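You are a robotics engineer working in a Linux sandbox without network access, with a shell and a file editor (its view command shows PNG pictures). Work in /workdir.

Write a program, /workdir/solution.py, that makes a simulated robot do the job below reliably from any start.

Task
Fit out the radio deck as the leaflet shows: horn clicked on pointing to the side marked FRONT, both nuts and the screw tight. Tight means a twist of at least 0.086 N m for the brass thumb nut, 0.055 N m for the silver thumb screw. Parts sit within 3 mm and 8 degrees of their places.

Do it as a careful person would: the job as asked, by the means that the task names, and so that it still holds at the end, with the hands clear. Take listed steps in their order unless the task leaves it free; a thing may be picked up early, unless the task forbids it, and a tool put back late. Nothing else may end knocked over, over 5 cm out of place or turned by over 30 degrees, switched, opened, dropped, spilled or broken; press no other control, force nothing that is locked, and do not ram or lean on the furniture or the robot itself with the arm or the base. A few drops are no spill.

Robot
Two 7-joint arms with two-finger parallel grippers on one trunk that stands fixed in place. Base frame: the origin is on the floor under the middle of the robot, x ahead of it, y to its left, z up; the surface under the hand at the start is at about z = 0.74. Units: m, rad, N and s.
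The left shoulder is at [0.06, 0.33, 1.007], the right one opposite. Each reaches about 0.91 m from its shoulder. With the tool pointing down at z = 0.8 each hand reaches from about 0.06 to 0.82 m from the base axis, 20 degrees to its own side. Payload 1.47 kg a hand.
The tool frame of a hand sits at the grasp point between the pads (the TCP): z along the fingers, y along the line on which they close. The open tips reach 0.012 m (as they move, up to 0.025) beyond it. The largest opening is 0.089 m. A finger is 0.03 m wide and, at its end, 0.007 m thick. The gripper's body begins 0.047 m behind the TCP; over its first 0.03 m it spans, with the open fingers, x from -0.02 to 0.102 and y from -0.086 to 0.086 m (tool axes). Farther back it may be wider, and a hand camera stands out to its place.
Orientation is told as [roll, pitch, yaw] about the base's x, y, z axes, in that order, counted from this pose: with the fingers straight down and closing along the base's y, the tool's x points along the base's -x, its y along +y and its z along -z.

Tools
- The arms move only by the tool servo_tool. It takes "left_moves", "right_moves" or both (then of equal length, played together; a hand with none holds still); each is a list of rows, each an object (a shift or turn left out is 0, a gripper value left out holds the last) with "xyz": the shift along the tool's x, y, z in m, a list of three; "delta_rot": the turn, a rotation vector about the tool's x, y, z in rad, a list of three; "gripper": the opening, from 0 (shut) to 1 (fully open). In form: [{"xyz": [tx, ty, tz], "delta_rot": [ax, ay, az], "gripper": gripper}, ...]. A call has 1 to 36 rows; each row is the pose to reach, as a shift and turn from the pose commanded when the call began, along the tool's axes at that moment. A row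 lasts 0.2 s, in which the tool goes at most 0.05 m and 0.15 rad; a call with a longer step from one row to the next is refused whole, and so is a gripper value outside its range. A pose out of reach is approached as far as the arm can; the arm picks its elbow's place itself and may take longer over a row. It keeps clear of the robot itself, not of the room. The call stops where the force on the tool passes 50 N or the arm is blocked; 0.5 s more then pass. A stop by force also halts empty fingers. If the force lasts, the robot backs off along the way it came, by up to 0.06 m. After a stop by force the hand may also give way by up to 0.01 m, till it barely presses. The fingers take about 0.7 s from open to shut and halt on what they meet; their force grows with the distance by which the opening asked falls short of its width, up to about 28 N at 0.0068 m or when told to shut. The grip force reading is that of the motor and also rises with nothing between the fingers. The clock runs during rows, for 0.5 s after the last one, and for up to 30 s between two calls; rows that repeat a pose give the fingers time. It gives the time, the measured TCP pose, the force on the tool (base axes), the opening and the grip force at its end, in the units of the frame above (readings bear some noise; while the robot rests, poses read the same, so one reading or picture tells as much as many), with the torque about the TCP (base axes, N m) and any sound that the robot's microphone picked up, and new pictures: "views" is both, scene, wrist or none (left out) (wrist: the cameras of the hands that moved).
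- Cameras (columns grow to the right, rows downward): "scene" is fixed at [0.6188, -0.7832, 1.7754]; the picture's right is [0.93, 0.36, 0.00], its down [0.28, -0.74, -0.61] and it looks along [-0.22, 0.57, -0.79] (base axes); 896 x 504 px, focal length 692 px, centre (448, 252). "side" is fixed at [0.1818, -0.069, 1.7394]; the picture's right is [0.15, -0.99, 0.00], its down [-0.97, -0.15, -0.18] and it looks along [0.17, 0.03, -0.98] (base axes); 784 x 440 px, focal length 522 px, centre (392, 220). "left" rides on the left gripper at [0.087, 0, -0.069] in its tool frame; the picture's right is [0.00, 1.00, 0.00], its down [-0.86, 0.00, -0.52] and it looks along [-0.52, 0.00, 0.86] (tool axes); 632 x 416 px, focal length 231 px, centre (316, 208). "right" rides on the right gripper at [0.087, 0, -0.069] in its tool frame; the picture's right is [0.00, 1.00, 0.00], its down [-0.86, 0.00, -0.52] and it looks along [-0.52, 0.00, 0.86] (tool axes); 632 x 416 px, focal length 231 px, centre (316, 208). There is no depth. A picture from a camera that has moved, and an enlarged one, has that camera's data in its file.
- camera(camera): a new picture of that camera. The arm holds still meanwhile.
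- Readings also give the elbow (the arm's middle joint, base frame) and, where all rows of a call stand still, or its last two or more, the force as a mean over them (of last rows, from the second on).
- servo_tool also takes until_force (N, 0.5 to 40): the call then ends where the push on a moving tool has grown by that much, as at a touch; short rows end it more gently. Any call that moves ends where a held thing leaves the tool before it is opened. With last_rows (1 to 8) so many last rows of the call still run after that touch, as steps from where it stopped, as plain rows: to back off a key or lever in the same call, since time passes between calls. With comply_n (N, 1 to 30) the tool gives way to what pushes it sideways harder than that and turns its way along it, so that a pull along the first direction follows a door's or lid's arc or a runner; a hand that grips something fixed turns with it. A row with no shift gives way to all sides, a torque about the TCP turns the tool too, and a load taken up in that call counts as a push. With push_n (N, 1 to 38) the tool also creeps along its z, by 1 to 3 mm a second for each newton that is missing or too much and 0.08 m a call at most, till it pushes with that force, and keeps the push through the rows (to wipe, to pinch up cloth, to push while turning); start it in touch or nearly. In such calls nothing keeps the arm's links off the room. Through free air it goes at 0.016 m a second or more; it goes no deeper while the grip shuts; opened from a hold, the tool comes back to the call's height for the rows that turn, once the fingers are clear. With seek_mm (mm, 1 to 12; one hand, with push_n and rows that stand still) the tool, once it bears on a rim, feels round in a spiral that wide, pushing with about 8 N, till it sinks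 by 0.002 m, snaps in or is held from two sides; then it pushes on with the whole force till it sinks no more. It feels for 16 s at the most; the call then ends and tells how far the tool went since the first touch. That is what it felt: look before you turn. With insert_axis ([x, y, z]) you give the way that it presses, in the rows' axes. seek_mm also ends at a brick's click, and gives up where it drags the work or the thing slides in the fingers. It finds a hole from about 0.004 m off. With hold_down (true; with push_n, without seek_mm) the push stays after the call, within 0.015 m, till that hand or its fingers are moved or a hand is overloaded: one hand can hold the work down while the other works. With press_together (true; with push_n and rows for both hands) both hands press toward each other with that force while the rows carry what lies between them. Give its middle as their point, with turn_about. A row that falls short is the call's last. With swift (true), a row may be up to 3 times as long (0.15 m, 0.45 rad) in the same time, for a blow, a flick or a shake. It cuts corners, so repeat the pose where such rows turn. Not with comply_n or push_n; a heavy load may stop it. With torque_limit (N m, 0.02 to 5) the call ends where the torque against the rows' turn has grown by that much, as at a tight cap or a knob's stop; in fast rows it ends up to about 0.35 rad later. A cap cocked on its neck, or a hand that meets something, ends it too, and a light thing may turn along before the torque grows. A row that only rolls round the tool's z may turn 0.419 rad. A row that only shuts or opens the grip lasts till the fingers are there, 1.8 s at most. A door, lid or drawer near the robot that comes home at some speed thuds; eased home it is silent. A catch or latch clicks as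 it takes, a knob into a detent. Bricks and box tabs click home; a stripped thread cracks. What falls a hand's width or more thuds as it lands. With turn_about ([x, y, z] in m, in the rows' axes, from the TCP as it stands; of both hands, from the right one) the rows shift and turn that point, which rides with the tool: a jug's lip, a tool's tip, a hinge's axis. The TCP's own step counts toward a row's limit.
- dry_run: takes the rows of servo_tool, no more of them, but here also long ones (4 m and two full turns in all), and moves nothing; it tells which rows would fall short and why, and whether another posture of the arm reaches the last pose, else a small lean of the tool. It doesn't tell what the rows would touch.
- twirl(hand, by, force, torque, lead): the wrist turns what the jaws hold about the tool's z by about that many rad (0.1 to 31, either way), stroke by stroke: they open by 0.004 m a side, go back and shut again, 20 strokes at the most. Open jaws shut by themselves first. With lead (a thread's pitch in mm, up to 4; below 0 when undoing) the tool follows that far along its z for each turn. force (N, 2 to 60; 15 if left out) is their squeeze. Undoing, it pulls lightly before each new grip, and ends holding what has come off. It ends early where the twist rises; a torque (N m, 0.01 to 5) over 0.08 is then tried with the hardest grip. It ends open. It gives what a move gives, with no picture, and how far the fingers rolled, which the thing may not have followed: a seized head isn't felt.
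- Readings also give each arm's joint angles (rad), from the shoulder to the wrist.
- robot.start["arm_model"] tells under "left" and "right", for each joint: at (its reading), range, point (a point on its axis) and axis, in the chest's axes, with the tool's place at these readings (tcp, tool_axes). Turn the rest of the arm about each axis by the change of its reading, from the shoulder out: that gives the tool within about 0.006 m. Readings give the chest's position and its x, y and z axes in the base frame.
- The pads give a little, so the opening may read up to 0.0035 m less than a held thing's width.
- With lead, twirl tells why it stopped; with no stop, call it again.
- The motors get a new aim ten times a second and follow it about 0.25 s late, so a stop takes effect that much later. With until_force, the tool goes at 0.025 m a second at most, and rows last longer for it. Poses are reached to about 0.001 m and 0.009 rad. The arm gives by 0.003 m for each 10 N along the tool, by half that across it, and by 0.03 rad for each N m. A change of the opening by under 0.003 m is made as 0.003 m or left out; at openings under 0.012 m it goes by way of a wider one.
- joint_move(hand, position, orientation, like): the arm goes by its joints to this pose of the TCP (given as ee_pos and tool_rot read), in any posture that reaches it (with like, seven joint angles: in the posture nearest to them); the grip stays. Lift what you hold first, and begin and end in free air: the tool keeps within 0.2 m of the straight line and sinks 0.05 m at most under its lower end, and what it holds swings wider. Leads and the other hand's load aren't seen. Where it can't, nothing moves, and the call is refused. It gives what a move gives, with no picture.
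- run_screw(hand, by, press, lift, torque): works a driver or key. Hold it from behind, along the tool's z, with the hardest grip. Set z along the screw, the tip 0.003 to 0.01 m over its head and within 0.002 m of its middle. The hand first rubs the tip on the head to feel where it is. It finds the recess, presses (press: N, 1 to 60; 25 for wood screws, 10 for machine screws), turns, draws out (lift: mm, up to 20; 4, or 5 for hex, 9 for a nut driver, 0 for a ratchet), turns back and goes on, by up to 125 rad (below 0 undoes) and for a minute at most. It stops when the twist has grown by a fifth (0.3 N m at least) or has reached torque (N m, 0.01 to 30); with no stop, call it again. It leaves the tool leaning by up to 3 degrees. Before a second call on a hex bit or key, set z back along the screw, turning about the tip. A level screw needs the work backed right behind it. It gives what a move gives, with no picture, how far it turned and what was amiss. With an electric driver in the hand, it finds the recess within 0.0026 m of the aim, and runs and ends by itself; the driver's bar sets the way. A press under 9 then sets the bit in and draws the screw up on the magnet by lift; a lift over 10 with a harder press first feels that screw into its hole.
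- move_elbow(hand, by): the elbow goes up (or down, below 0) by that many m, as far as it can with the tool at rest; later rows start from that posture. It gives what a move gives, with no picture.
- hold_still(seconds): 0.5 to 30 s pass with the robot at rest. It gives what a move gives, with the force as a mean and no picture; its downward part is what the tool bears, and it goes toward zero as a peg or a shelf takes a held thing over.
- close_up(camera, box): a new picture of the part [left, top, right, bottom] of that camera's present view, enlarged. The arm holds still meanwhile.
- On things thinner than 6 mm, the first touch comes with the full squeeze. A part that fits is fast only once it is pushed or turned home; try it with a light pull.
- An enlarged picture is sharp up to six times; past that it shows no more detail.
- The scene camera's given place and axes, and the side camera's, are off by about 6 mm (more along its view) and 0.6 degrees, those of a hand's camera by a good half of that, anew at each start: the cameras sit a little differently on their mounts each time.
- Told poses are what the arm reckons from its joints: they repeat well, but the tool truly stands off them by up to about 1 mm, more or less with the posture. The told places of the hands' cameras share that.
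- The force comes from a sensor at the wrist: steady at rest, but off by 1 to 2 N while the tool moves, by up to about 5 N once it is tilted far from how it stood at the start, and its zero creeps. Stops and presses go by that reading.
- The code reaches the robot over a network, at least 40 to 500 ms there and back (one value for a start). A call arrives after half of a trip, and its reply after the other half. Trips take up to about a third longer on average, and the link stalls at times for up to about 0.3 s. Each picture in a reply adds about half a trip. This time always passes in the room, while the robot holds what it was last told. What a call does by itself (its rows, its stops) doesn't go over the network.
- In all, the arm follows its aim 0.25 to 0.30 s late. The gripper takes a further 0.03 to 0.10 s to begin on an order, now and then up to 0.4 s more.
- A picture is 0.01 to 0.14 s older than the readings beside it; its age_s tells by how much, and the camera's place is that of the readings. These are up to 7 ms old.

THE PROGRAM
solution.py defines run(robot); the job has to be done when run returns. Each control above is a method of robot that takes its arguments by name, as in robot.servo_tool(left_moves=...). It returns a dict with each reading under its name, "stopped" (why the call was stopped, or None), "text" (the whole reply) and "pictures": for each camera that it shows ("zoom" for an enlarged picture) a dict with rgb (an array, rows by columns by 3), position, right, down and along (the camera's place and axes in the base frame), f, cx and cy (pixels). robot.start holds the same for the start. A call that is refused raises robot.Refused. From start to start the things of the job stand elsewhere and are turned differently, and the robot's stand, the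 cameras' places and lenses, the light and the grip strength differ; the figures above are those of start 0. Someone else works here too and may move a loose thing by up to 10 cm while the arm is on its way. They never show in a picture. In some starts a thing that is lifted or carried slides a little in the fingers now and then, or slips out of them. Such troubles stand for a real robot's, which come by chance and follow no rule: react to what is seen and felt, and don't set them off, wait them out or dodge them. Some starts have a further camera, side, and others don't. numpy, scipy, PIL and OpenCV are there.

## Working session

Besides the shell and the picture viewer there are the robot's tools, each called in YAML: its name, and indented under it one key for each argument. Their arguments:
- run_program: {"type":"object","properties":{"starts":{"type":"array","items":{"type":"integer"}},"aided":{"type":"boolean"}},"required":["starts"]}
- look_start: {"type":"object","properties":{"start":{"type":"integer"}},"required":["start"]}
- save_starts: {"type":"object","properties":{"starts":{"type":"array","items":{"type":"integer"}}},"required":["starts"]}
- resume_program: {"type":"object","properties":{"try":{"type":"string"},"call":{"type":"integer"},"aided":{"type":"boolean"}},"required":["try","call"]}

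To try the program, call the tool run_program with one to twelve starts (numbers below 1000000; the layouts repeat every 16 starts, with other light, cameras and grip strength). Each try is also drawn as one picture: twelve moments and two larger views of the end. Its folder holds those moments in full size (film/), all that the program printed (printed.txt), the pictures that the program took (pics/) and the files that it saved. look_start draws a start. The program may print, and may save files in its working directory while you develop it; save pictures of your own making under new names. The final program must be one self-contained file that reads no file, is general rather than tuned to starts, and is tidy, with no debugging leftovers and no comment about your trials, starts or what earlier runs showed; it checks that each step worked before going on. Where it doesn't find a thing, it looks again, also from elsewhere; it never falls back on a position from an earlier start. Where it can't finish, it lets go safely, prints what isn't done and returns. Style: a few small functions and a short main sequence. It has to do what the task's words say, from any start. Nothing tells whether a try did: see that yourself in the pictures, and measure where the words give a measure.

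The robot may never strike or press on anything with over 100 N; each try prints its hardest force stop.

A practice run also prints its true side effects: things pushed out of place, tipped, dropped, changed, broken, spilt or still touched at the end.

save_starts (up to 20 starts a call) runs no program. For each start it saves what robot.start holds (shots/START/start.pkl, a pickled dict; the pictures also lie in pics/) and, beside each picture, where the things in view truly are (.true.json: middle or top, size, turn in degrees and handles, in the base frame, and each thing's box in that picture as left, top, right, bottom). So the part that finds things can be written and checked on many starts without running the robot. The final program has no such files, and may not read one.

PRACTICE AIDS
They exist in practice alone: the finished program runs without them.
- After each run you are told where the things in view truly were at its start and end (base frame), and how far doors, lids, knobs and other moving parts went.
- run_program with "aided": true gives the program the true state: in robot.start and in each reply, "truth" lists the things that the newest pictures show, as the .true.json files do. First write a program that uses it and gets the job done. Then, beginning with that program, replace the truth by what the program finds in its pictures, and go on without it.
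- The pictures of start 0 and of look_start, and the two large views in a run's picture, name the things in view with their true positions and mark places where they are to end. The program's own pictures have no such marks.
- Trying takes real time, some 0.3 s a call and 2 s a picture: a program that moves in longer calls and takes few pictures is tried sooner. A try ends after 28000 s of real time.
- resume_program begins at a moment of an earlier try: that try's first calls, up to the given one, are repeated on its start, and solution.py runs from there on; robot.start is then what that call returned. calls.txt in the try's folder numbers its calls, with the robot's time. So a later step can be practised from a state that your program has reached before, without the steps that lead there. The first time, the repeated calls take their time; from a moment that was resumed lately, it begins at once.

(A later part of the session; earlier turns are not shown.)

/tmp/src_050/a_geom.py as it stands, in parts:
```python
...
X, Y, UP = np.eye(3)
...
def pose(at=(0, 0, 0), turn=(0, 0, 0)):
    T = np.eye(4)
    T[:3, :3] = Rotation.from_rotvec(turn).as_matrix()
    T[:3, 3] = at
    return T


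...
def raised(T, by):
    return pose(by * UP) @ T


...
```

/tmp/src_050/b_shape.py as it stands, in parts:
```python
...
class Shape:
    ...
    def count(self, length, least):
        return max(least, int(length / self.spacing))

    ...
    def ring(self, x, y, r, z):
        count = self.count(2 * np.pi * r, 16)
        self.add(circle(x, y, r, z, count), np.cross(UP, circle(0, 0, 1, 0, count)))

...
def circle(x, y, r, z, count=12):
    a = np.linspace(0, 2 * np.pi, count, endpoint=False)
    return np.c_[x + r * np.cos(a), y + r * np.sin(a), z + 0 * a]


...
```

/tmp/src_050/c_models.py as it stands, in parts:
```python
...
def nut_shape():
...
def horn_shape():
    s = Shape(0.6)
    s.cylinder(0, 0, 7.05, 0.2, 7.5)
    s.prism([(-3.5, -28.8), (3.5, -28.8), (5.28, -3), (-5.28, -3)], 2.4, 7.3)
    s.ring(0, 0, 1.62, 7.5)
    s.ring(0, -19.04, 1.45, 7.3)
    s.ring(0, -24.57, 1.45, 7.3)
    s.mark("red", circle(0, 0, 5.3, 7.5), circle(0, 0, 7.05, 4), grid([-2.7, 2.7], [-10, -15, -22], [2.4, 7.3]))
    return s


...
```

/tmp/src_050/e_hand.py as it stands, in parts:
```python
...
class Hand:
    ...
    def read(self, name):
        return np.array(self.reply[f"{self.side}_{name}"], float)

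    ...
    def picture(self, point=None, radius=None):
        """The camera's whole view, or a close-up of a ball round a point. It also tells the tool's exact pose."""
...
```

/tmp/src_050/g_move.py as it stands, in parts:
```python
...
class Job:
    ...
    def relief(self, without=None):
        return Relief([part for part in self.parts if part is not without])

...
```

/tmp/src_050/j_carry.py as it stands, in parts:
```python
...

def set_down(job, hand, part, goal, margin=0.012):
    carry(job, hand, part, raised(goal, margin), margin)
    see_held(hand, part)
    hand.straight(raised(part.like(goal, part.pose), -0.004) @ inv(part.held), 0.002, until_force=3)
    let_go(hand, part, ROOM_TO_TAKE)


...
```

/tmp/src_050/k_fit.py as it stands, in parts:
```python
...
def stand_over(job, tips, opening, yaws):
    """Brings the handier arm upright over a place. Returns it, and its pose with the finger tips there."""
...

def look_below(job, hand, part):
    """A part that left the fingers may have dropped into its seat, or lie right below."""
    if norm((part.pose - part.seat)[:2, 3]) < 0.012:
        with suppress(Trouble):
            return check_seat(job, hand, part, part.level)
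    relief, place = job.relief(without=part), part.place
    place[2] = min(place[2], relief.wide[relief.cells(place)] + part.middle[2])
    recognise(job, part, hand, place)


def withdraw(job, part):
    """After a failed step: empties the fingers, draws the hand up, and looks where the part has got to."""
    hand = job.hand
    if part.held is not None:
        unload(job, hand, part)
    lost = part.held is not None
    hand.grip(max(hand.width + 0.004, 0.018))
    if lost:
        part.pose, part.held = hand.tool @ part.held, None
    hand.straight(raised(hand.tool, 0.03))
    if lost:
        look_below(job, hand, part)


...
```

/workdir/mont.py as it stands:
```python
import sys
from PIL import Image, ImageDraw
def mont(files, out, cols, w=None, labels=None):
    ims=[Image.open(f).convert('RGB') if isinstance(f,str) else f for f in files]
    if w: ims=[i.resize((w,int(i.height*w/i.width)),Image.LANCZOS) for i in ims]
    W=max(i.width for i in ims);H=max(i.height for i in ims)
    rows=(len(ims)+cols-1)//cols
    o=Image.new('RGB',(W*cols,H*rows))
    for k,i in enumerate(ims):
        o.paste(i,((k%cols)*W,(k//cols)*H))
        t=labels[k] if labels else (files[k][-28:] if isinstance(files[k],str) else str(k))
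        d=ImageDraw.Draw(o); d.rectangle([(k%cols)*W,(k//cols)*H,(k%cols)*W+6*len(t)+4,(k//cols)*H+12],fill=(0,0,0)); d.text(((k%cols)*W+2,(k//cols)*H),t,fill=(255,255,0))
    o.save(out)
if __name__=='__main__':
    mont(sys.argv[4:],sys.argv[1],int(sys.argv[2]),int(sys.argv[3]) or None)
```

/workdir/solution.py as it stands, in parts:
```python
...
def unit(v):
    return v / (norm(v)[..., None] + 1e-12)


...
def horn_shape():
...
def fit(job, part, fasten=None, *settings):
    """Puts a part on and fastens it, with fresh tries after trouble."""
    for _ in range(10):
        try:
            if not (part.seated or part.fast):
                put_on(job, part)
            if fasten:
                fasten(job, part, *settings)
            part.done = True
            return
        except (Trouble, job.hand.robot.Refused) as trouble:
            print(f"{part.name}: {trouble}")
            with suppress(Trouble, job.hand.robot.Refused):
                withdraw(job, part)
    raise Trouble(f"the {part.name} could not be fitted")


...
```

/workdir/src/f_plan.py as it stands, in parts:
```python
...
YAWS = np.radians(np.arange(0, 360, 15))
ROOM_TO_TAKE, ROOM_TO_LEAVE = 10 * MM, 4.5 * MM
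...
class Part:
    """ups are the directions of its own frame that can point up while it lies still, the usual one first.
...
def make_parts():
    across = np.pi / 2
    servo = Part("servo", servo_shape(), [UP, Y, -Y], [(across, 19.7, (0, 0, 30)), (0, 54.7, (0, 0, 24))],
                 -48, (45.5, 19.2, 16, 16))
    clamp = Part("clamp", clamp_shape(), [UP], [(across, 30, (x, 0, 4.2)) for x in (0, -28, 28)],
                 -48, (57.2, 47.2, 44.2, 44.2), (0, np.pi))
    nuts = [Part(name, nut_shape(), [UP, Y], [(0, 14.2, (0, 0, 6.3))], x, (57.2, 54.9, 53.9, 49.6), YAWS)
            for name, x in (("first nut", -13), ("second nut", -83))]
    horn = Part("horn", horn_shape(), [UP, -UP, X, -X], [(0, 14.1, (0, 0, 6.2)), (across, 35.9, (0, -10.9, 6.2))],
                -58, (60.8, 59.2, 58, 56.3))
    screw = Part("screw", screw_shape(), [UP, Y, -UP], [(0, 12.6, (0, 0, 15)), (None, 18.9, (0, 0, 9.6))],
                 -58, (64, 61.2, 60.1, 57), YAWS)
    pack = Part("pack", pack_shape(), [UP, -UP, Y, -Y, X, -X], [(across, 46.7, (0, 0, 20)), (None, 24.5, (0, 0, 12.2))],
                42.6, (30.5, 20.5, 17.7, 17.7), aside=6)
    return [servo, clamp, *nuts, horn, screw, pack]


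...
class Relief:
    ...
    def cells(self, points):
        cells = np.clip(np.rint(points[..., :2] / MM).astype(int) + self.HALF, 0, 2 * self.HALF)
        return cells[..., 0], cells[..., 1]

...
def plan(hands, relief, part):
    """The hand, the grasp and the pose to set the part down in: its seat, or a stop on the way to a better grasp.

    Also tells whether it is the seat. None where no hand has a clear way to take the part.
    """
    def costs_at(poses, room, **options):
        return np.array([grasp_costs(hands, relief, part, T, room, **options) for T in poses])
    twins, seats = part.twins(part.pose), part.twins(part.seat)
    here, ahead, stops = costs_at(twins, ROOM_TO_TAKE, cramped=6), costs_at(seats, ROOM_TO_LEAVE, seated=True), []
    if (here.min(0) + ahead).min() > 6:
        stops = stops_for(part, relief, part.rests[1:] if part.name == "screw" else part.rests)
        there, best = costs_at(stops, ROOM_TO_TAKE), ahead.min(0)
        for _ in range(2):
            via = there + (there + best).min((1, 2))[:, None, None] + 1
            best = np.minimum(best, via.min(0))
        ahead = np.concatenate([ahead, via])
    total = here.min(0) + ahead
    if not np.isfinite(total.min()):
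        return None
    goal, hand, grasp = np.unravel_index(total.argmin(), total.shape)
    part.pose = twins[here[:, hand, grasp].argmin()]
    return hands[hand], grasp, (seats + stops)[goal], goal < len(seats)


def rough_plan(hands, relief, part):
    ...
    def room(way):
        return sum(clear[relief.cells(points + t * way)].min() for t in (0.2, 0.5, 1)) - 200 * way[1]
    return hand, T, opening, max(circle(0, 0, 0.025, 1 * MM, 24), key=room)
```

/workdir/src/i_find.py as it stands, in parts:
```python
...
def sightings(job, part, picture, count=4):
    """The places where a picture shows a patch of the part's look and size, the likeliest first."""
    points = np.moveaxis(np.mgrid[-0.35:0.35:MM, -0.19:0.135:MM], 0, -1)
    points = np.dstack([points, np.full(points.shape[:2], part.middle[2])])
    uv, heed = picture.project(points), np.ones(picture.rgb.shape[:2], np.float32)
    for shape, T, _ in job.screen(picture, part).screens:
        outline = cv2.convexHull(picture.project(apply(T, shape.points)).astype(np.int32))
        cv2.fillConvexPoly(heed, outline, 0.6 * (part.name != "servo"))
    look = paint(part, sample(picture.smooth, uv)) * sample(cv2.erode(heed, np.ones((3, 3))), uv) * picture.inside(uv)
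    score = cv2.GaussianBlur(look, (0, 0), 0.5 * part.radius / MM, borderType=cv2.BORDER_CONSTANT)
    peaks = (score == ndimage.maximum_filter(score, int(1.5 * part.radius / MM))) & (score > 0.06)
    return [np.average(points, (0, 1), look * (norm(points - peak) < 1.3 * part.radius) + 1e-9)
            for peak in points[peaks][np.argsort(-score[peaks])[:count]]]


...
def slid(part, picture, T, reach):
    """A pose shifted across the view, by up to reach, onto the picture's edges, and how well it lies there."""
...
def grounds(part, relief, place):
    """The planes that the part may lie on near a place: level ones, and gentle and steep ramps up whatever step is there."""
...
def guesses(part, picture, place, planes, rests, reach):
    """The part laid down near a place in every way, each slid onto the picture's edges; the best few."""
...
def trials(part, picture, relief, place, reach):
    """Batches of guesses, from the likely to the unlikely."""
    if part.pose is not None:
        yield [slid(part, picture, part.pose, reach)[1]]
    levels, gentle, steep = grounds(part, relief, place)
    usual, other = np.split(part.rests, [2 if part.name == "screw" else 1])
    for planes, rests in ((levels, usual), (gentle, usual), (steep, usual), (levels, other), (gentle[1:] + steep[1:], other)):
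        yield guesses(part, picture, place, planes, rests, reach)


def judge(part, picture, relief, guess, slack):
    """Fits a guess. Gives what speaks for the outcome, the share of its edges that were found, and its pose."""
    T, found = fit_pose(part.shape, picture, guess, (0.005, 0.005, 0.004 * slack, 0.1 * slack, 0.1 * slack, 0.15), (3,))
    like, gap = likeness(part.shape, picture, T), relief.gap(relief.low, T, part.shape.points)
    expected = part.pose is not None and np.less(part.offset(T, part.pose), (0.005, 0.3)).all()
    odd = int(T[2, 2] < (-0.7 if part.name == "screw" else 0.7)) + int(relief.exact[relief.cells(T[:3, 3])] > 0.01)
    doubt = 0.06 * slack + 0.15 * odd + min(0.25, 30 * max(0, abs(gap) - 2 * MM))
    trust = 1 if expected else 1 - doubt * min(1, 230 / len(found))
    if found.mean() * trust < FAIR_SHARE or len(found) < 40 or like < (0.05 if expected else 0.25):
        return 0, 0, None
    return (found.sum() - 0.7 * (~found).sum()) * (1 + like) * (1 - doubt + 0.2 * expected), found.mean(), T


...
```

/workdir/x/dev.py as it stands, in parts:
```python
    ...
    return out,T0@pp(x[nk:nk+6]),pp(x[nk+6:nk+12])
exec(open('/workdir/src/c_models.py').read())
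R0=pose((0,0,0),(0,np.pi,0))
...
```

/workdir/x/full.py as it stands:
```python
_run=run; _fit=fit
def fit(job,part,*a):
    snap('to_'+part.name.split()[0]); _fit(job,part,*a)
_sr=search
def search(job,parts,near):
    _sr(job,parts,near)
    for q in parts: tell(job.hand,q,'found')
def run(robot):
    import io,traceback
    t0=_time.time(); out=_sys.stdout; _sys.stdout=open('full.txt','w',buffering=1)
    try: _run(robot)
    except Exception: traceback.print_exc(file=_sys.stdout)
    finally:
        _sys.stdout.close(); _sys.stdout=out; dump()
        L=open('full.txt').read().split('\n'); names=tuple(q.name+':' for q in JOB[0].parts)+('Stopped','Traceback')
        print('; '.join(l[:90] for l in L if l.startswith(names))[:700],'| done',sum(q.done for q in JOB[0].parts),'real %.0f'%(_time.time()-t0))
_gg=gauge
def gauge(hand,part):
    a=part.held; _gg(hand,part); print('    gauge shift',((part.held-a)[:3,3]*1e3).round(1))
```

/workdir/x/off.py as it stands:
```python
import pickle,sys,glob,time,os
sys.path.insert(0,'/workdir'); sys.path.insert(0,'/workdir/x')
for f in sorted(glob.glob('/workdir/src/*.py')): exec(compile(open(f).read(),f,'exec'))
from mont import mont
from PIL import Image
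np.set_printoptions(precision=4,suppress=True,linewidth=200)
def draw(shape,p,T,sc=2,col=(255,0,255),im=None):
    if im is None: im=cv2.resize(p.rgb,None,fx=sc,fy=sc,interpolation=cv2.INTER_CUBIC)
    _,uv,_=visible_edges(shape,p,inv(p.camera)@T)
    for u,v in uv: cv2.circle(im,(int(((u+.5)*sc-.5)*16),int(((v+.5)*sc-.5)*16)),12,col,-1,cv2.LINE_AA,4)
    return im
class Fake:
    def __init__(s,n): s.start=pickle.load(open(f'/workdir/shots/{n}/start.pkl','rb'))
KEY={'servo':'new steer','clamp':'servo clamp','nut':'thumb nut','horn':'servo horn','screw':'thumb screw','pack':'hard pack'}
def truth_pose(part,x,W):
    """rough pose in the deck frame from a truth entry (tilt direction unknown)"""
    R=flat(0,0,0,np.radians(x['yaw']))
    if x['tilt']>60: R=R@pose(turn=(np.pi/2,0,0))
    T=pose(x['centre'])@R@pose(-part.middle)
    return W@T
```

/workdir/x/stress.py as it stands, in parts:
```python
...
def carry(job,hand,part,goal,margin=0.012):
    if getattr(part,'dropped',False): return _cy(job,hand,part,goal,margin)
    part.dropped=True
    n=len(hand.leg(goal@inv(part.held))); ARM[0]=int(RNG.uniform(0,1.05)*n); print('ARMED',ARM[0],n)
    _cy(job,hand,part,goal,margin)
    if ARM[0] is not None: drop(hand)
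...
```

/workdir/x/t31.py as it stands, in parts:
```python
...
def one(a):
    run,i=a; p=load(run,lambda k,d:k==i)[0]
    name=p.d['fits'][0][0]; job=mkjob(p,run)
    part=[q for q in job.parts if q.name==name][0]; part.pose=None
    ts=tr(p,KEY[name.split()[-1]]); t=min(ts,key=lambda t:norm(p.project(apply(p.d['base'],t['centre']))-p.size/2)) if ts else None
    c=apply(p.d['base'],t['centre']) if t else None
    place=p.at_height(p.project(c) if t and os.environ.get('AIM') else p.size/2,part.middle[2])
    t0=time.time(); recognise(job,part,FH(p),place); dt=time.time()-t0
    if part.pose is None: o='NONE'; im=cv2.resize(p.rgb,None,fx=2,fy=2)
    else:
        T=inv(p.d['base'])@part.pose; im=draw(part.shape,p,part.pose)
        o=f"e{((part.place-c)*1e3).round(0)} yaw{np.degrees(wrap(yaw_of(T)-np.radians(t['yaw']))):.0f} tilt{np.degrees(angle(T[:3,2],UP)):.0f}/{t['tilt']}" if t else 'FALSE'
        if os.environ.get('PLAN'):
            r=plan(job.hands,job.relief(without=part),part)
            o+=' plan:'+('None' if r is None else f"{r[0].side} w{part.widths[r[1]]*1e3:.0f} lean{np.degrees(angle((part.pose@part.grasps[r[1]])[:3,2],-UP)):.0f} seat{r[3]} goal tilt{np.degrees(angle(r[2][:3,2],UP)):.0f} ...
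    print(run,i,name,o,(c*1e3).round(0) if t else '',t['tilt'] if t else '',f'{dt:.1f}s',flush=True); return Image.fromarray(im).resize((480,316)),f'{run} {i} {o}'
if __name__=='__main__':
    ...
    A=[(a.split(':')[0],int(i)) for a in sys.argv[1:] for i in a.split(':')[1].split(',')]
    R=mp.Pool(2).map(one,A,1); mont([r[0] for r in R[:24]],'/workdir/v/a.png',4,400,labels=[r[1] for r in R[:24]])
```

```bash
cd /workdir && python - <<'E'
def sub(f,a,b):
    s=open(f).read(); assert s.count(a)==1,(f,a,s.count(a)); open(f,'w').write(s.replace(a,b))
sub('src/i_find.py','''0.6 * (part.name != "servo"))''','''0.6 * (part.name != "servo" and shape is not part.shape))''')
sub('src/f_plan.py','''    across = np.pi / 2
''','''    across, nut = np.pi / 2, nut_shape()
''')
sub('src/f_plan.py','''Part(name, nut_shape(), ''','''Part(name, nut, ''')
sub('src/c_models.py','''    s.ring(0, 0, 1.62, 7.5)
''','''    s.ring(0, 0, 3.2, 0.2)
    s.ring(0, 0, 1.62, 7.5)
''')
sub('src/i_find.py','''    if part.pose is not None:
        yield [slid(part, picture, part.pose, reach)[1]]
    levels, gentle, steep = grounds(part, relief, place)
''','''    if part.pose is not None:
        yield [slid(part, picture, part.pose, reach)[1]]
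    ray = np.linspace(picture.camera[:3, 3], place, 300)
    place = [*ray[ray[:, 2] - part.middle[2] < relief.low[relief.cells(ray)]], place][0]
    levels, gentle, steep = grounds(part, relief, place)
''')
sub('src/i_find.py','''        yield guesses(part, picture, place, planes, rests, reach)
''','''        yield guesses(part, picture, place, planes, rests, reach)
    top = relief.wide[relief.cells(place)]
    if part.gaudy and top > 0.01:
        perches = [pose(top * UP, tip) for slope in (0.3, 0.6) for tip in circle(0, 0, slope, 0, 8)]
        yield guesses(part, picture, place, perches, usual, reach)
''')
sub('src/i_find.py','''    trust = 1 if expected else''','''    trust = 1 if expected or part.gaudy else''')
E
time AIM=1 PLAN=1 python x/t31.py 046_start0:54,56,59,172,175,211,247 046_start5:62,65,67,127,129,131 046_start6:112 046_start10:120,121,122,125 046_start3:184 046_start1:115,116
```

```text
046_start0 54 clamp e[-0.  1. -0.] yaw173 tilt41/40 plan:left w30 lean41 seatTrue goal tilt0 [-76.   6.  47.] 40 19.4s
046_start0 56 clamp e[2. 2. 0.] yaw-7 tilt40/40 plan:left w30 lean40 seatTrue goal tilt0 [-76.   6.  47.] 40 22.7s
046_start0 172 horn e[ 1. -2. -0.] yaw106 tilt180/180 plan:None [ -87. -150.   -6.] 180 4.7s
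046_start0 59 clamp NONE [-76.   6.  47.] 40 20.1s
046_start0 175 horn e[ 1. -0. -1.] yaw152 tilt180/180 plan:None [147.   6.   4.] 180 4.2s
046_start0 211 horn e[ 1. -1. -0.] yaw77 tilt180/180 plan:None [-148.   -9.    4.] 180 4.2s
046_start0 247 horn e[ 2. -1.  0.] yaw72 tilt180/180 plan:None [-149.  -11.    4.] 180 3.7s
046_start5 62 clamp e[-1.  1. -0.] yaw178 tilt21/20 plan:left w30 lean21 seatTrue goal tilt0 [-68.   4.  55.] 20 18.0s
046_start5 65 clamp e[-1.  2. -1.] yaw-1 tilt20/20 plan:left w30 lean20 seatTrue goal tilt0 [-68.   4.  55.] 20 18.8s
046_start5 67 clamp e[ 0.  2. -1.] yaw-1 tilt19/20 plan:left w30 lean19 seatTrue goal tilt0 [-68.   4.  55.] 20 21.9s
046_start5 127 horn e[  1.  -5. -10.] yaw-16 tilt0/35 plan:None [-21.  21.  27.] 35 23.2s
046_start5 129 horn e[1. 0. 6.] yaw0 tilt34/35 plan:None [-21.  21.  27.] 35 22.5s
046_start5 131 horn e[-1.  1. -1.] yaw-0 tilt35/35 plan:None [-21.  21.  27.] 35 22.2s
046_start10 120 horn e[-1.  0.  2.] yaw90 tilt90/90 plan:None [-139.   15.    5.] 90 5.0s
046_start6 112 horn e[-2.  0.  1.] yaw-2 tilt29/28 plan:left w14 lean29 seatTrue goal tilt0 [-73.  -1.  63.] 28 20.4s
046_start10 121 horn e[ 0. -0.  3.] yaw95 tilt84/90 plan:None [-142.  -10.    5.] 90 4.2s
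046_start10 122 horn e[-0.  2.  4.] yaw97 tilt93/90 plan:None [-142.  -38.    4.] 90 5.2s
046_start3 184 screw e[  3. -59. -63.] yaw-177 tilt90/90 plan:left w13 lean45 seatTrue goal tilt0 [-55. -14.  69.] 90 2.1s
046_start10 125 horn e[-1.  1.  1.] yaw97 tilt86/90 plan:None [-143.  -59.    5.] 90 4.9s
046_start1 116 screw e[-6.  3.  2.] yaw-175 tilt0/180 plan:right w13 lean0 seatTrue goal tilt0 [131. -20.   8.] 180 2.2s
046_start1 115 screw e[0. 1. 2.] yaw28 tilt180/180 plan:None [114. -37.   8.] 180 2.3s
real	2m41.335s
user	5m14.482s
sys	0m2.421s
```

View /workdir/v/a.png

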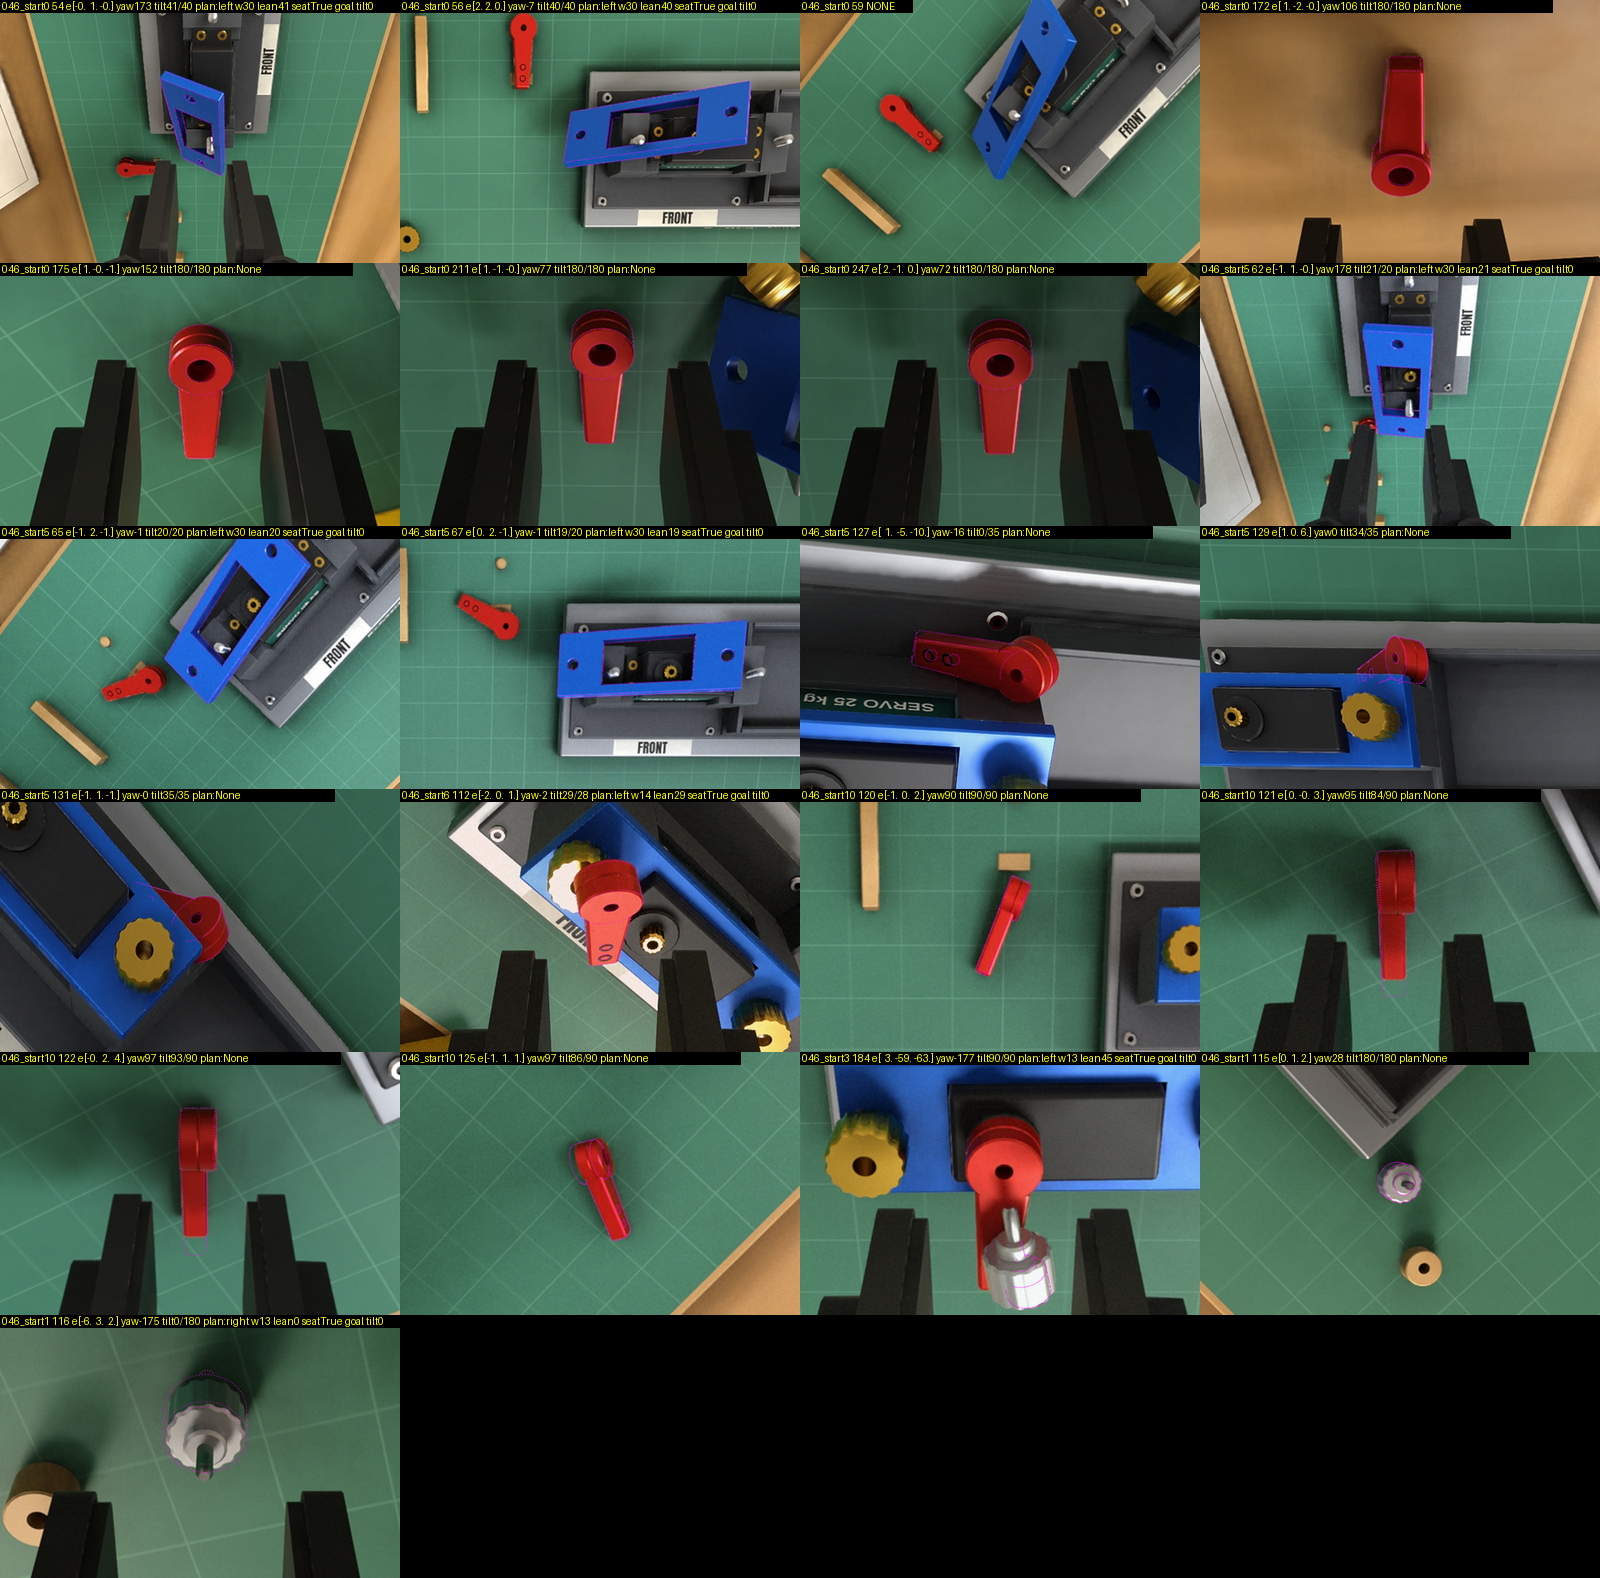

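```bash
cd /workdir && python - <<'E'
def sub(f,a,b):
    s=open(f).read(); assert s.count(a)==1,(f,a,s.count(a)); open(f,'w').write(s.replace(a,b))
sub('src/f_plan.py','''        for _ in range(2):
            via = there + (there + best)''','''        leave = there
        if part.radius < 0.02:  # a light part may, as a last resort, be let go from just above the board
            leave = np.minimum(there, 20 + costs_at([raised(T, 0.018) for T in stops], ROOM_TO_TAKE))
        for _ in range(2):
            via = leave + (there + best)''')
sub('src/f_plan.py','''(across, 35.9, (0, -10.9, 6.2))''','''(across, 35.9, (0, -10.9, 3.8))''')
sub('src/f_plan.py','''- 200 * way[1]''','''- 200 * abs(part.place[1] + way[1])''')
sub('src/j_carry.py','''def set_down(job, hand, part, goal, margin=0.012):''','''def set_down(job, hand, part, goal, margin=0.02):''')
sub('src/i_find.py','''[2 if part.name == "screw" else 1]''','''[3 if part.name == "screw" else 1]''')
sub('src/k_fit.py','''    """After a failed step: empties the fingers, draws the hand up, and looks where the part has got to."""''','''    """After a failed step: empties the fingers, draws the hand up, and looks where the part and the deck have got to."""''')
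sub('src/k_fit.py','''        look_below(job, hand, part)


def fit(''','''        look_below(job, hand, part)
    stand_over(job, np.r_[part.seat[:2, 3], 0.1], 0.04, YAWS)


def fit(''')
E
time AIM=1 PLAN=1 python x/t31.py 046_start0:172,175,211 046_start10:120,121,122,125 046_start1:115,116 046_start2:126 045_start53:38,152 045_start57:18,24 043_start49:32,131,135
```

```text
046_start0 175 horn e[ 1. -0. -1.] yaw152 tilt180/180 plan:right w36 lean45 seatFalse goal tilt90 [147.   6.   4.] 180 5.7s
046_start0 172 horn e[ 1. -2. -0.] yaw106 tilt180/180 plan:left w36 lean35 seatFalse goal tilt90 [ -87. -150.   -6.] 180 6.5s
046_start0 211 horn e[ 1. -1. -0.] yaw77 tilt180/180 plan:left w36 lean55 seatFalse goal tilt90 [-148.   -9.    4.] 180 5.0s
046_start10 120 horn e[-1.  0.  2.] yaw90 tilt90/90 plan:left w36 lean0 seatFalse goal tilt90 [-139.   15.    5.] 90 6.2s
046_start10 121 horn e[ 0. -0.  3.] yaw95 tilt84/90 plan:left w36 lean49 seatFalse goal tilt0 [-142.  -10.    5.] 90 5.7s
046_start10 122 horn e[-0.  2.  4.] yaw97 tilt93/90 plan:left w36 lean58 seatFalse goal tilt0 [-142.  -38.    4.] 90 6.2s
046_start1 115 screw e[0. 1. 2.] yaw28 tilt180/180 plan:right w13 lean55 seatFalse goal tilt90 [114. -37.   8.] 180 1.7s
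046_start10 125 horn e[-1.  1.  1.] yaw97 tilt86/90 plan:right w36 lean8 seatFalse goal tilt90 [-143.  -59.    5.] 90 5.8s
046_start1 116 screw e[0. 1. 2.] yaw24 tilt180/180 plan:right w13 lean55 seatFalse goal tilt90 [131. -20.   8.] 180 2.1s
046_start2 126 screw e[2. 1. 0.] yaw-0 tilt90/90 plan:right w19 lean0 seatFalse goal tilt90 [184. -30.   6.] 90 2.2s
045_start53 38 screw e[-0.  2.  0.] yaw-0 tilt0/0 plan:left w13 lean0 seatTrue goal tilt0 [140. -51.  11.] 0 6.9s
045_start53 152 screw e[-1. -1. -0.] yaw-0 tilt0/0 plan:left w13 lean0 seatTrue goal tilt0 [140. -49.  11.] 0 2.8s
045_start57 24 screw e[1. 1. 0.] yaw0 tilt0/0 plan:left w13 lean15 seatTrue goal tilt0 [140. -51.  11.] 0 2.3s
045_start57 18 screw e[2. 1. 0.] yaw0 tilt0/0 plan:left w13 lean15 seatTrue goal tilt0 [140. -51.  11.] 0 5.8s
043_start49 32 screw e[-0.  0.  1.] yaw-179 tilt0/0 plan:right w13 lean0 seatTrue goal tilt0 [140. -51.  10.] 0 6.7s
043_start49 131 screw e[ 2. -2.  1.] yaw-0 tilt90/90 plan:left w13 lean0 seatFalse goal tilt90 [-13. -68.   5.] 90 2.1s
043_start49 135 screw e[0. 1. 1.] yaw-1 tilt90/90 plan:right w13 lean45 seatTrue goal tilt0 [ -0. -77.   5.] 90 2.6s
real	1m32.670s
user	2m58.889s
sys	0m2.251s
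```

```bash
cd /workdir && python - <<'E'
def sub(f,a,b):
    s=open(f).read(); assert s.count(a)==1,(f,a,s.count(a)); open(f,'w').write(s.replace(a,b))
sub('src/f_plan.py','''    horn = Part("horn", horn_shape(), [UP, -UP, X, -X], [(0, 14.1, (0, 0, 6.2)), (across, 35.9, (0, -10.9, 3.8))],
                -58,''','''    horn = Part("horn", horn_shape(), [UP, -UP, unit(Y + 8 * X), unit(Y - 8 * X)],
                [(0, 14.1, (0, 0, 6.2)), (across, 35.9, (0, -10.9, 3.8))], -58,''')
sub('x/stress.py','uniform(0,1.05)','uniform(0.1,1.35)')
E
AIM=1 PLAN=1 python x/t31.py 046_start0:175 046_start10:120,121,122,125 045_start59:89 && ./mk.sh x/full.py x/stress.py && grep -n "range(10)" solution.py && sed -i 's/for _ in range(10):/for _ in range(4):/' solution.py
```

```text
046_start0 175 horn e[ 1. -0. -1.] yaw152 tilt180/180 plan:None [147.   6.   4.] 180 4.6s
046_start10 120 horn e[-0. -0.  2.] yaw86 tilt96/90 plan:left w36 lean61 seatFalse goal tilt0 [-139.   15.    5.] 90 5.2s
046_start10 121 horn e[1. 3. 2.] yaw100 tilt93/90 plan:None [-142.  -10.    5.] 90 5.2s
046_start10 122 horn e[ 2.  6. 10.] yaw88 tilt91/90 plan:left w36 lean36 seatFalse goal tilt0 [-142.  -38.    4.] 90 6.0s
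046_start10 125 horn e[ 1. -0.  0.] yaw83 tilt90/90 plan:None [-143.  -59.    5.] 90 6.6s
045_start59 89 horn e[-3.  1.  0.] yaw-11 tilt8/5 plan:right w14 lean8 seatTrue goal tilt0 [-150.   50.    3.] 5 16.7s
1640:    for _ in range(10):
```

```bash
cd /workdir && python - <<'E'
def sub(f,a,b):
    s=open(f).read(); assert s.count(a)==1,(f,a,s.count(a)); open(f,'w').write(s.replace(a,b))
sub('src/f_plan.py','''[(0, 14.1, (0, 0, 6.2)), (across, 35.9, (0, -10.9, 3.8))], -58,''','''[(0, 14.1, (0, 0, 6.2)), *((across + side / 8, 35.9, (0, -10.9, 3.8)) for side in (-1, 1))],
                -58,''')
E
sed -i "s/resize((480,316))/resize((948,624))/; s/,4,400,labels/,3,int(os.environ.get('W',400)),labels/" x/t31.py; W=640 AIM=1 PLAN=1 python x/t31.py 046_start0:175 046_start10:120,121,122,125 045_start59:89
```

```text
046_start0 175 horn e[ 1. -0. -1.] yaw152 tilt180/180 plan:right w36 lean45 seatFalse goal tilt90 [147.   6.   4.] 180 5.2s
046_start10 120 horn e[-0. -0.  2.] yaw86 tilt96/90 plan:left w36 lean61 seatFalse goal tilt0 [-139.   15.    5.] 90 6.6s
046_start10 121 horn e[1. 3. 2.] yaw100 tilt93/90 plan:right w36 lean7 seatFalse goal tilt90 [-142.  -10.    5.] 90 5.0s
046_start10 122 horn e[ 2.  6. 10.] yaw88 tilt91/90 plan:left w36 lean56 seatFalse goal tilt0 [-142.  -38.    4.] 90 5.9s
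046_start10 125 horn e[ 1. -0.  0.] yaw83 tilt90/90 plan:left w36 lean55 seatFalse goal tilt0 [-143.  -59.    5.] 90 6.3s
045_start59 89 horn e[-3.  1.  0.] yaw-11 tilt8/5 plan:right w14 lean8 seatTrue goal tilt0 [-150.   50.    3.] 5 16.4s
```

View /workdir/v/a.png

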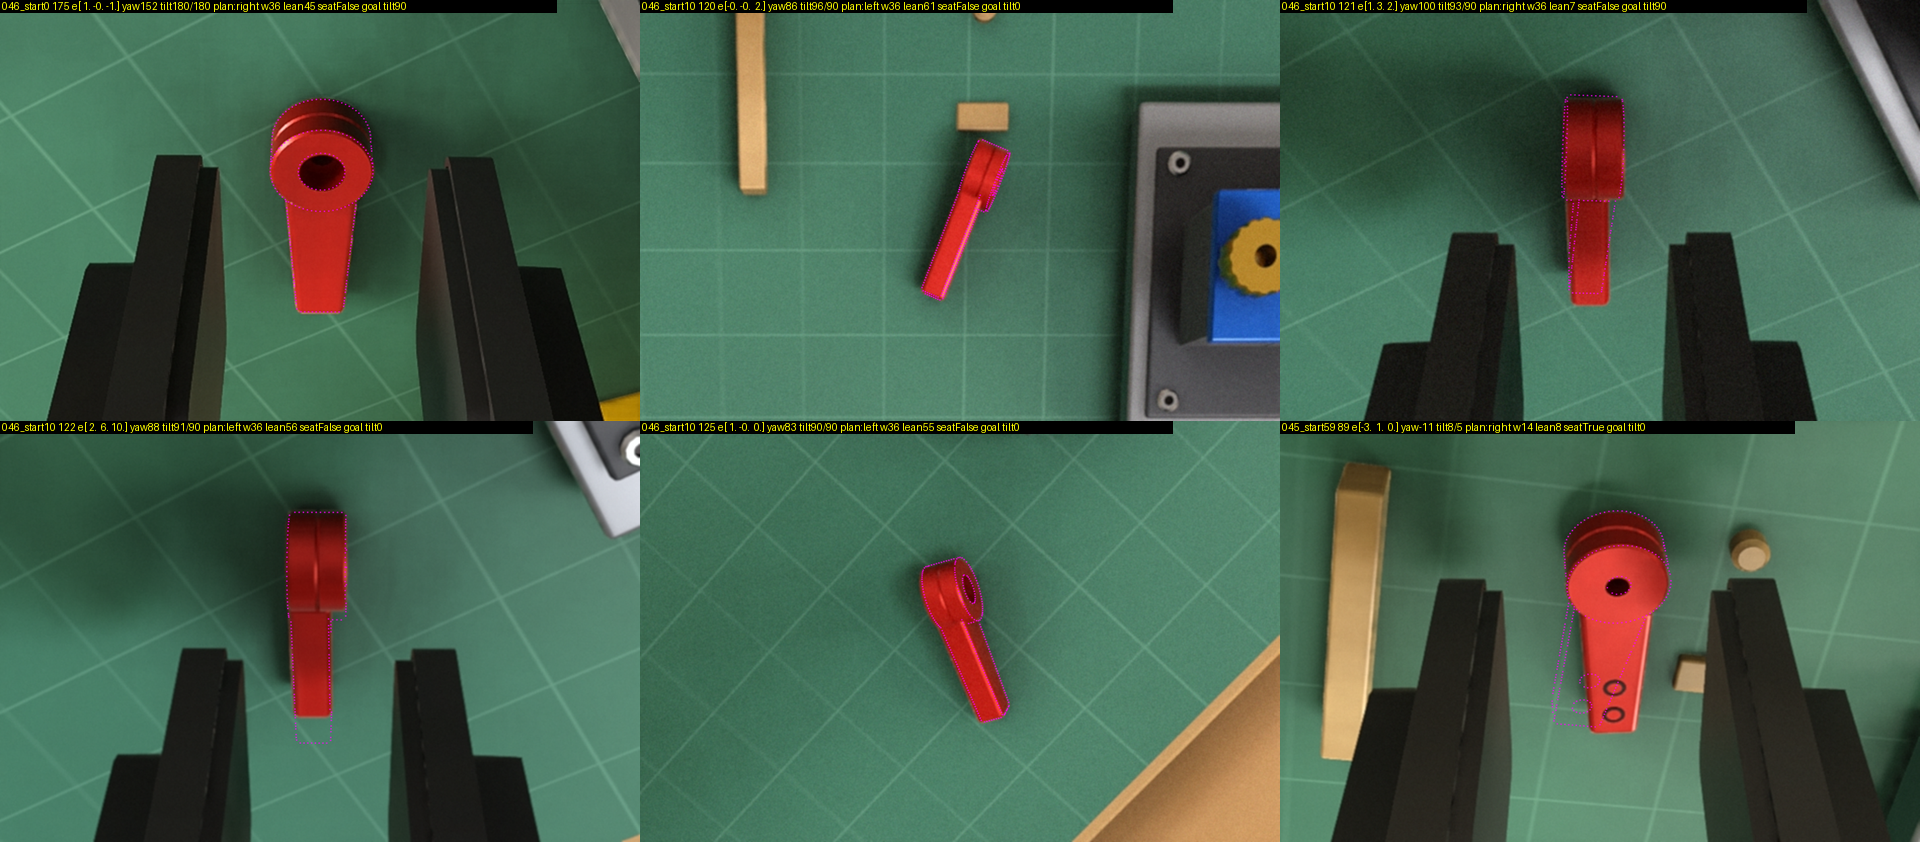

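```bash
cd /workdir && sed -i "s#glob.glob('/workdir/src/\*.py')#glob.glob(os.environ.get('SRC','/workdir/src')+'/*.py')#" x/off.py && time (SRC=/tmp/src_050 python x/t10.py '045_*' plain,tilted horn,clamp > /tmp/old.txt; python x/t10.py '045_*' plain,tilted horn,clamp > /tmp/new.txt); paste <(cut -d' ' -f1-3,5- /tmp/old.txt | cut -c5-) <(cut -d' ' -f5- /tmp/new.txt) | sed 's/  */ /g'
```

```text
start50 #17 clamp e[-2. 0. 1.] yaw0 tilt0/0 4.5s	e[-2. 0. 1.] yaw0 tilt0/0 4.3s
start50 #19 horn e[-2. 1. -0.] yaw1 tilt0/0 3.7s	e[-2. 1. -0.] yaw1 tilt0/0 2.9s
start50 #54 clamp e[-1. 0. 1.] yaw0 tilt0/0 4.1s	e[-1. 0. 1.] yaw0 tilt0/0 4.1s
start50 #104 horn e[-2. 0. 1.] yaw-0 tilt0/0 2.8s	e[-2. 0. 1.] yaw-0 tilt0/0 2.7s
start51 #17 clamp e[-1. -0. 1.] yaw0 tilt0/0 4.7s	e[-1. -0. 1.] yaw0 tilt0/0 4.2s
start51 #19 horn e[-0. -1. 1.] yaw0 tilt5/0 8.7s	e[-0. -1. 1.] yaw0 tilt5/0 7.1s
start51 #36 clamp e[-1. -1. 1.] yaw-0 tilt0/0 4.6s	e[-1. -1. 1.] yaw-0 tilt0/0 4.2s
start51 #92 horn e[ 1. -0. -0.] yaw-0 tilt0/0 2.9s	e[ 1. -0. -0.] yaw-0 tilt0/0 2.7s
start52 #22 clamp e[-3. -1. 1.] yaw0 tilt0/0 3.9s	e[-3. -1. 1.] yaw0 tilt0/0 3.7s
start52 #23 horn e[-2. -0. 0.] yaw0 tilt0/0 3.3s	e[-2. -0. 0.] yaw0 tilt0/0 3.4s
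start52 #44 clamp e[-1. -1. 1.] yaw0 tilt0/0 3.8s	e[-1. -1. 1.] yaw0 tilt0/0 3.9s
start52 #89 horn e[-1. -0. 0.] yaw-0 tilt0/0 2.8s	e[-1. -0. 0.] yaw-0 tilt0/0 2.2s
start53 #16 clamp e[-1. 0. -0.] yaw-0 tilt0/0 3.5s	e[-1. 0. -0.] yaw-0 tilt0/0 3.6s
start53 #18 horn e[-1. 0. -1.] yaw-1 tilt17/19 13.0s	e[-1. 0. -1.] yaw-1 tilt17/19 12.7s
start53 #52 clamp e[-1. -1. 0.] yaw-0 tilt0/0 3.3s	e[-1. -1. 0.] yaw-0 tilt0/0 3.9s
start53 #105 horn e[0. 1. 1.] yaw-0 tilt0/0 2.3s	e[0. 1. 1.] yaw-0 tilt0/0 3.0s
start53 #106 horn e[0. 1. 1.] yaw-1 tilt0/0 3.0s	e[0. 1. 1.] yaw-1 tilt0/0 2.8s
start53 #109 horn e[-0. 2. -0.] yaw0 tilt5/5 2.2s	e[-0. 2. -0.] yaw0 tilt5/5 2.5s
start53 #137 horn e[-0. 1. -0.] yaw-0 tilt5/5 3.0s	e[ 0. 1. -0.] yaw-0 tilt4/5 5.7s
start54 #17 clamp e[-1. 0. 2.] yaw0 tilt0/0 3.1s	e[-1. 0. 2.] yaw0 tilt0/0 3.3s
start54 #18 horn e[-0. 0. 1.] yaw0 tilt0/0 2.7s	e[-0. 0. 1.] yaw0 tilt0/0 2.6s
start54 #48 clamp e[-1. 1. 1.] yaw0 tilt0/0 3.4s	e[-1. 1. 1.] yaw0 tilt0/0 4.3s
start54 #97 horn e[-1. 1. 1.] yaw0 tilt0/0 2.4s	e[-1. 1. 1.] yaw0 tilt0/0 3.1s
start55 #16 clamp e[-0. 1. 1.] yaw0 tilt0/0 3.5s	e[-0. 1. 1.] yaw0 tilt0/0 3.1s
start55 #18 horn e[0. 1. 0.] yaw0 tilt0/0 2.3s	e[0. 1. 0.] yaw0 tilt0/0 2.7s
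start55 #43 clamp e[-1. 0. 1.] yaw0 tilt0/0 4.0s	e[-1. 0. 1.] yaw0 tilt0/0 4.2s
start55 #95 horn e[-0. 1. 1.] yaw-0 tilt0/0 2.4s	e[-0. 1. 1.] yaw-0 tilt0/0 2.5s
start56 #17 clamp e[-1. 1. 1.] yaw0 tilt0/0 9.9s	e[-1. 1. 1.] yaw0 tilt0/0 10.4s
start56 #19 horn e[-1. 1. 1.] yaw0 tilt5/0 5.5s	e[-1. 1. 1.] yaw1 tilt5/0 5.2s
start56 #36 clamp e[-1. 0. 1.] yaw0 tilt0/0 3.8s	e[-1. 0. 1.] yaw0 tilt0/0 3.7s
start56 #81 horn e[1. 0. 0.] yaw-0 tilt0/0 3.0s	e[1. 0. 0.] yaw-0 tilt0/0 3.7s
start57 #26 clamp e[-0. 1. -1.] yaw-0 tilt0/0 3.6s	e[-0. 1. -1.] yaw-0 tilt0/0 3.6s
start57 #27 horn e[ 0. 1. -1.] yaw-0 tilt0/0 3.1s	e[ 0. 1. -1.] yaw-0 tilt0/0 3.2s
start57 #41 clamp e[ 0. -0. -0.] yaw-0 tilt0/0 4.3s	e[ 0. -0. -0.] yaw-0 tilt0/0 4.3s
start57 #84 horn e[ 1. 1. -1.] yaw-0 tilt0/0 3.2s	e[ 1. 1. -1.] yaw-0 tilt0/0 2.9s
start57 #87 horn NONE 4.9s	e[ 1. 1. -1.] yaw0 tilt0/5 3.5s
start58 #16 clamp e[0. 0. 1.] yaw0 tilt0/0 3.5s	e[0. 0. 1.] yaw0 tilt0/0 4.2s
start58 #18 horn e[2. 1. 5.] yaw-0 tilt29/6 13.7s	e[2. 1. 5.] yaw-0 tilt29/6 15.0s
start58 #60 clamp e[0. 0. 2.] yaw0 tilt0/0 3.7s	e[0. 0. 2.] yaw0 tilt0/0 4.2s
start58 #112 horn e[0. 1. 1.] yaw1 tilt5/6 3.2s	e[0. 1. 1.] yaw1 tilt5/6 3.5s
start58 #113 horn e[-0. 1. 3.] yaw1 tilt5/6 13.4s	e[-0. 1. 3.] yaw1 tilt5/6 3.4s
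start59 #16 clamp e[ 0. -0. 1.] yaw-0 tilt0/0 3.3s	e[ 0. -0. 1.] yaw-0 tilt0/0 4.0s
start59 #17 horn e[ 0. -0. -0.] yaw0 tilt0/5 2.6s	e[ 0. -0. -0.] yaw0 tilt0/5 2.9s
start59 #44 clamp e[ 0. -1. 1.] yaw-0 tilt0/0 3.9s	e[ 0. -1. 1.] yaw-0 tilt0/0 4.2s
start59 #89 horn e[-3. 0. 0.] yaw-11 tilt7/5 15.5s	e[-3. 0. -0.] yaw-11 tilt7/5 17.6s
start60 #16 clamp e[-1. 2. 1.] yaw0 tilt0/0 8.6s	e[-1. 2. 1.] yaw0 tilt0/0 9.4s
start60 #18 horn e[-0. 2. 2.] yaw1 tilt9/5 14.2s	e[-0. 2. 2.] yaw1 tilt9/5 15.5s
start60 #44 clamp e[0. 1. 1.] yaw0 tilt0/0 3.1s	e[0. 1. 1.] yaw0 tilt0/0 3.6s
start60 #95 horn e[-1. 2. 1.] yaw-0 tilt0/5 1.8s	e[-1. 2. 1.] yaw-0 tilt0/5 1.9s
start60 #96 horn e[ 0. -1. 1.] yaw-0 tilt8/5 4.1s	e[ 0. -1. 1.] yaw-0 tilt8/5 5.1s
start60 #97 horn e[-0. 1. 1.] yaw-0 tilt5/5 1.8s	e[-0. 1. 1.] yaw-0 tilt5/5 2.4s
start61 #16 clamp e[ 0. -1. 2.] yaw0 tilt0/0 2.7s	e[ 0. -1. 2.] yaw0 tilt0/0 3.0s
start61 #18 horn e[ 0. -0. 1.] yaw1 tilt0/0 3.1s	e[ 0. -0. 1.] yaw1 tilt0/0 2.9s
start61 #36 clamp e[-2. -0. 2.] yaw-0 tilt0/0 4.2s	e[-2. -0. 2.] yaw-0 tilt0/0 4.2s
start61 #85 horn e[-1. -1. 0.] yaw-0 tilt0/0 2.5s	e[-1. -1. 0.] yaw-0 tilt0/0 2.7s
real	5m9.331s
user	9m24.916s
sys	0m7.410s
```

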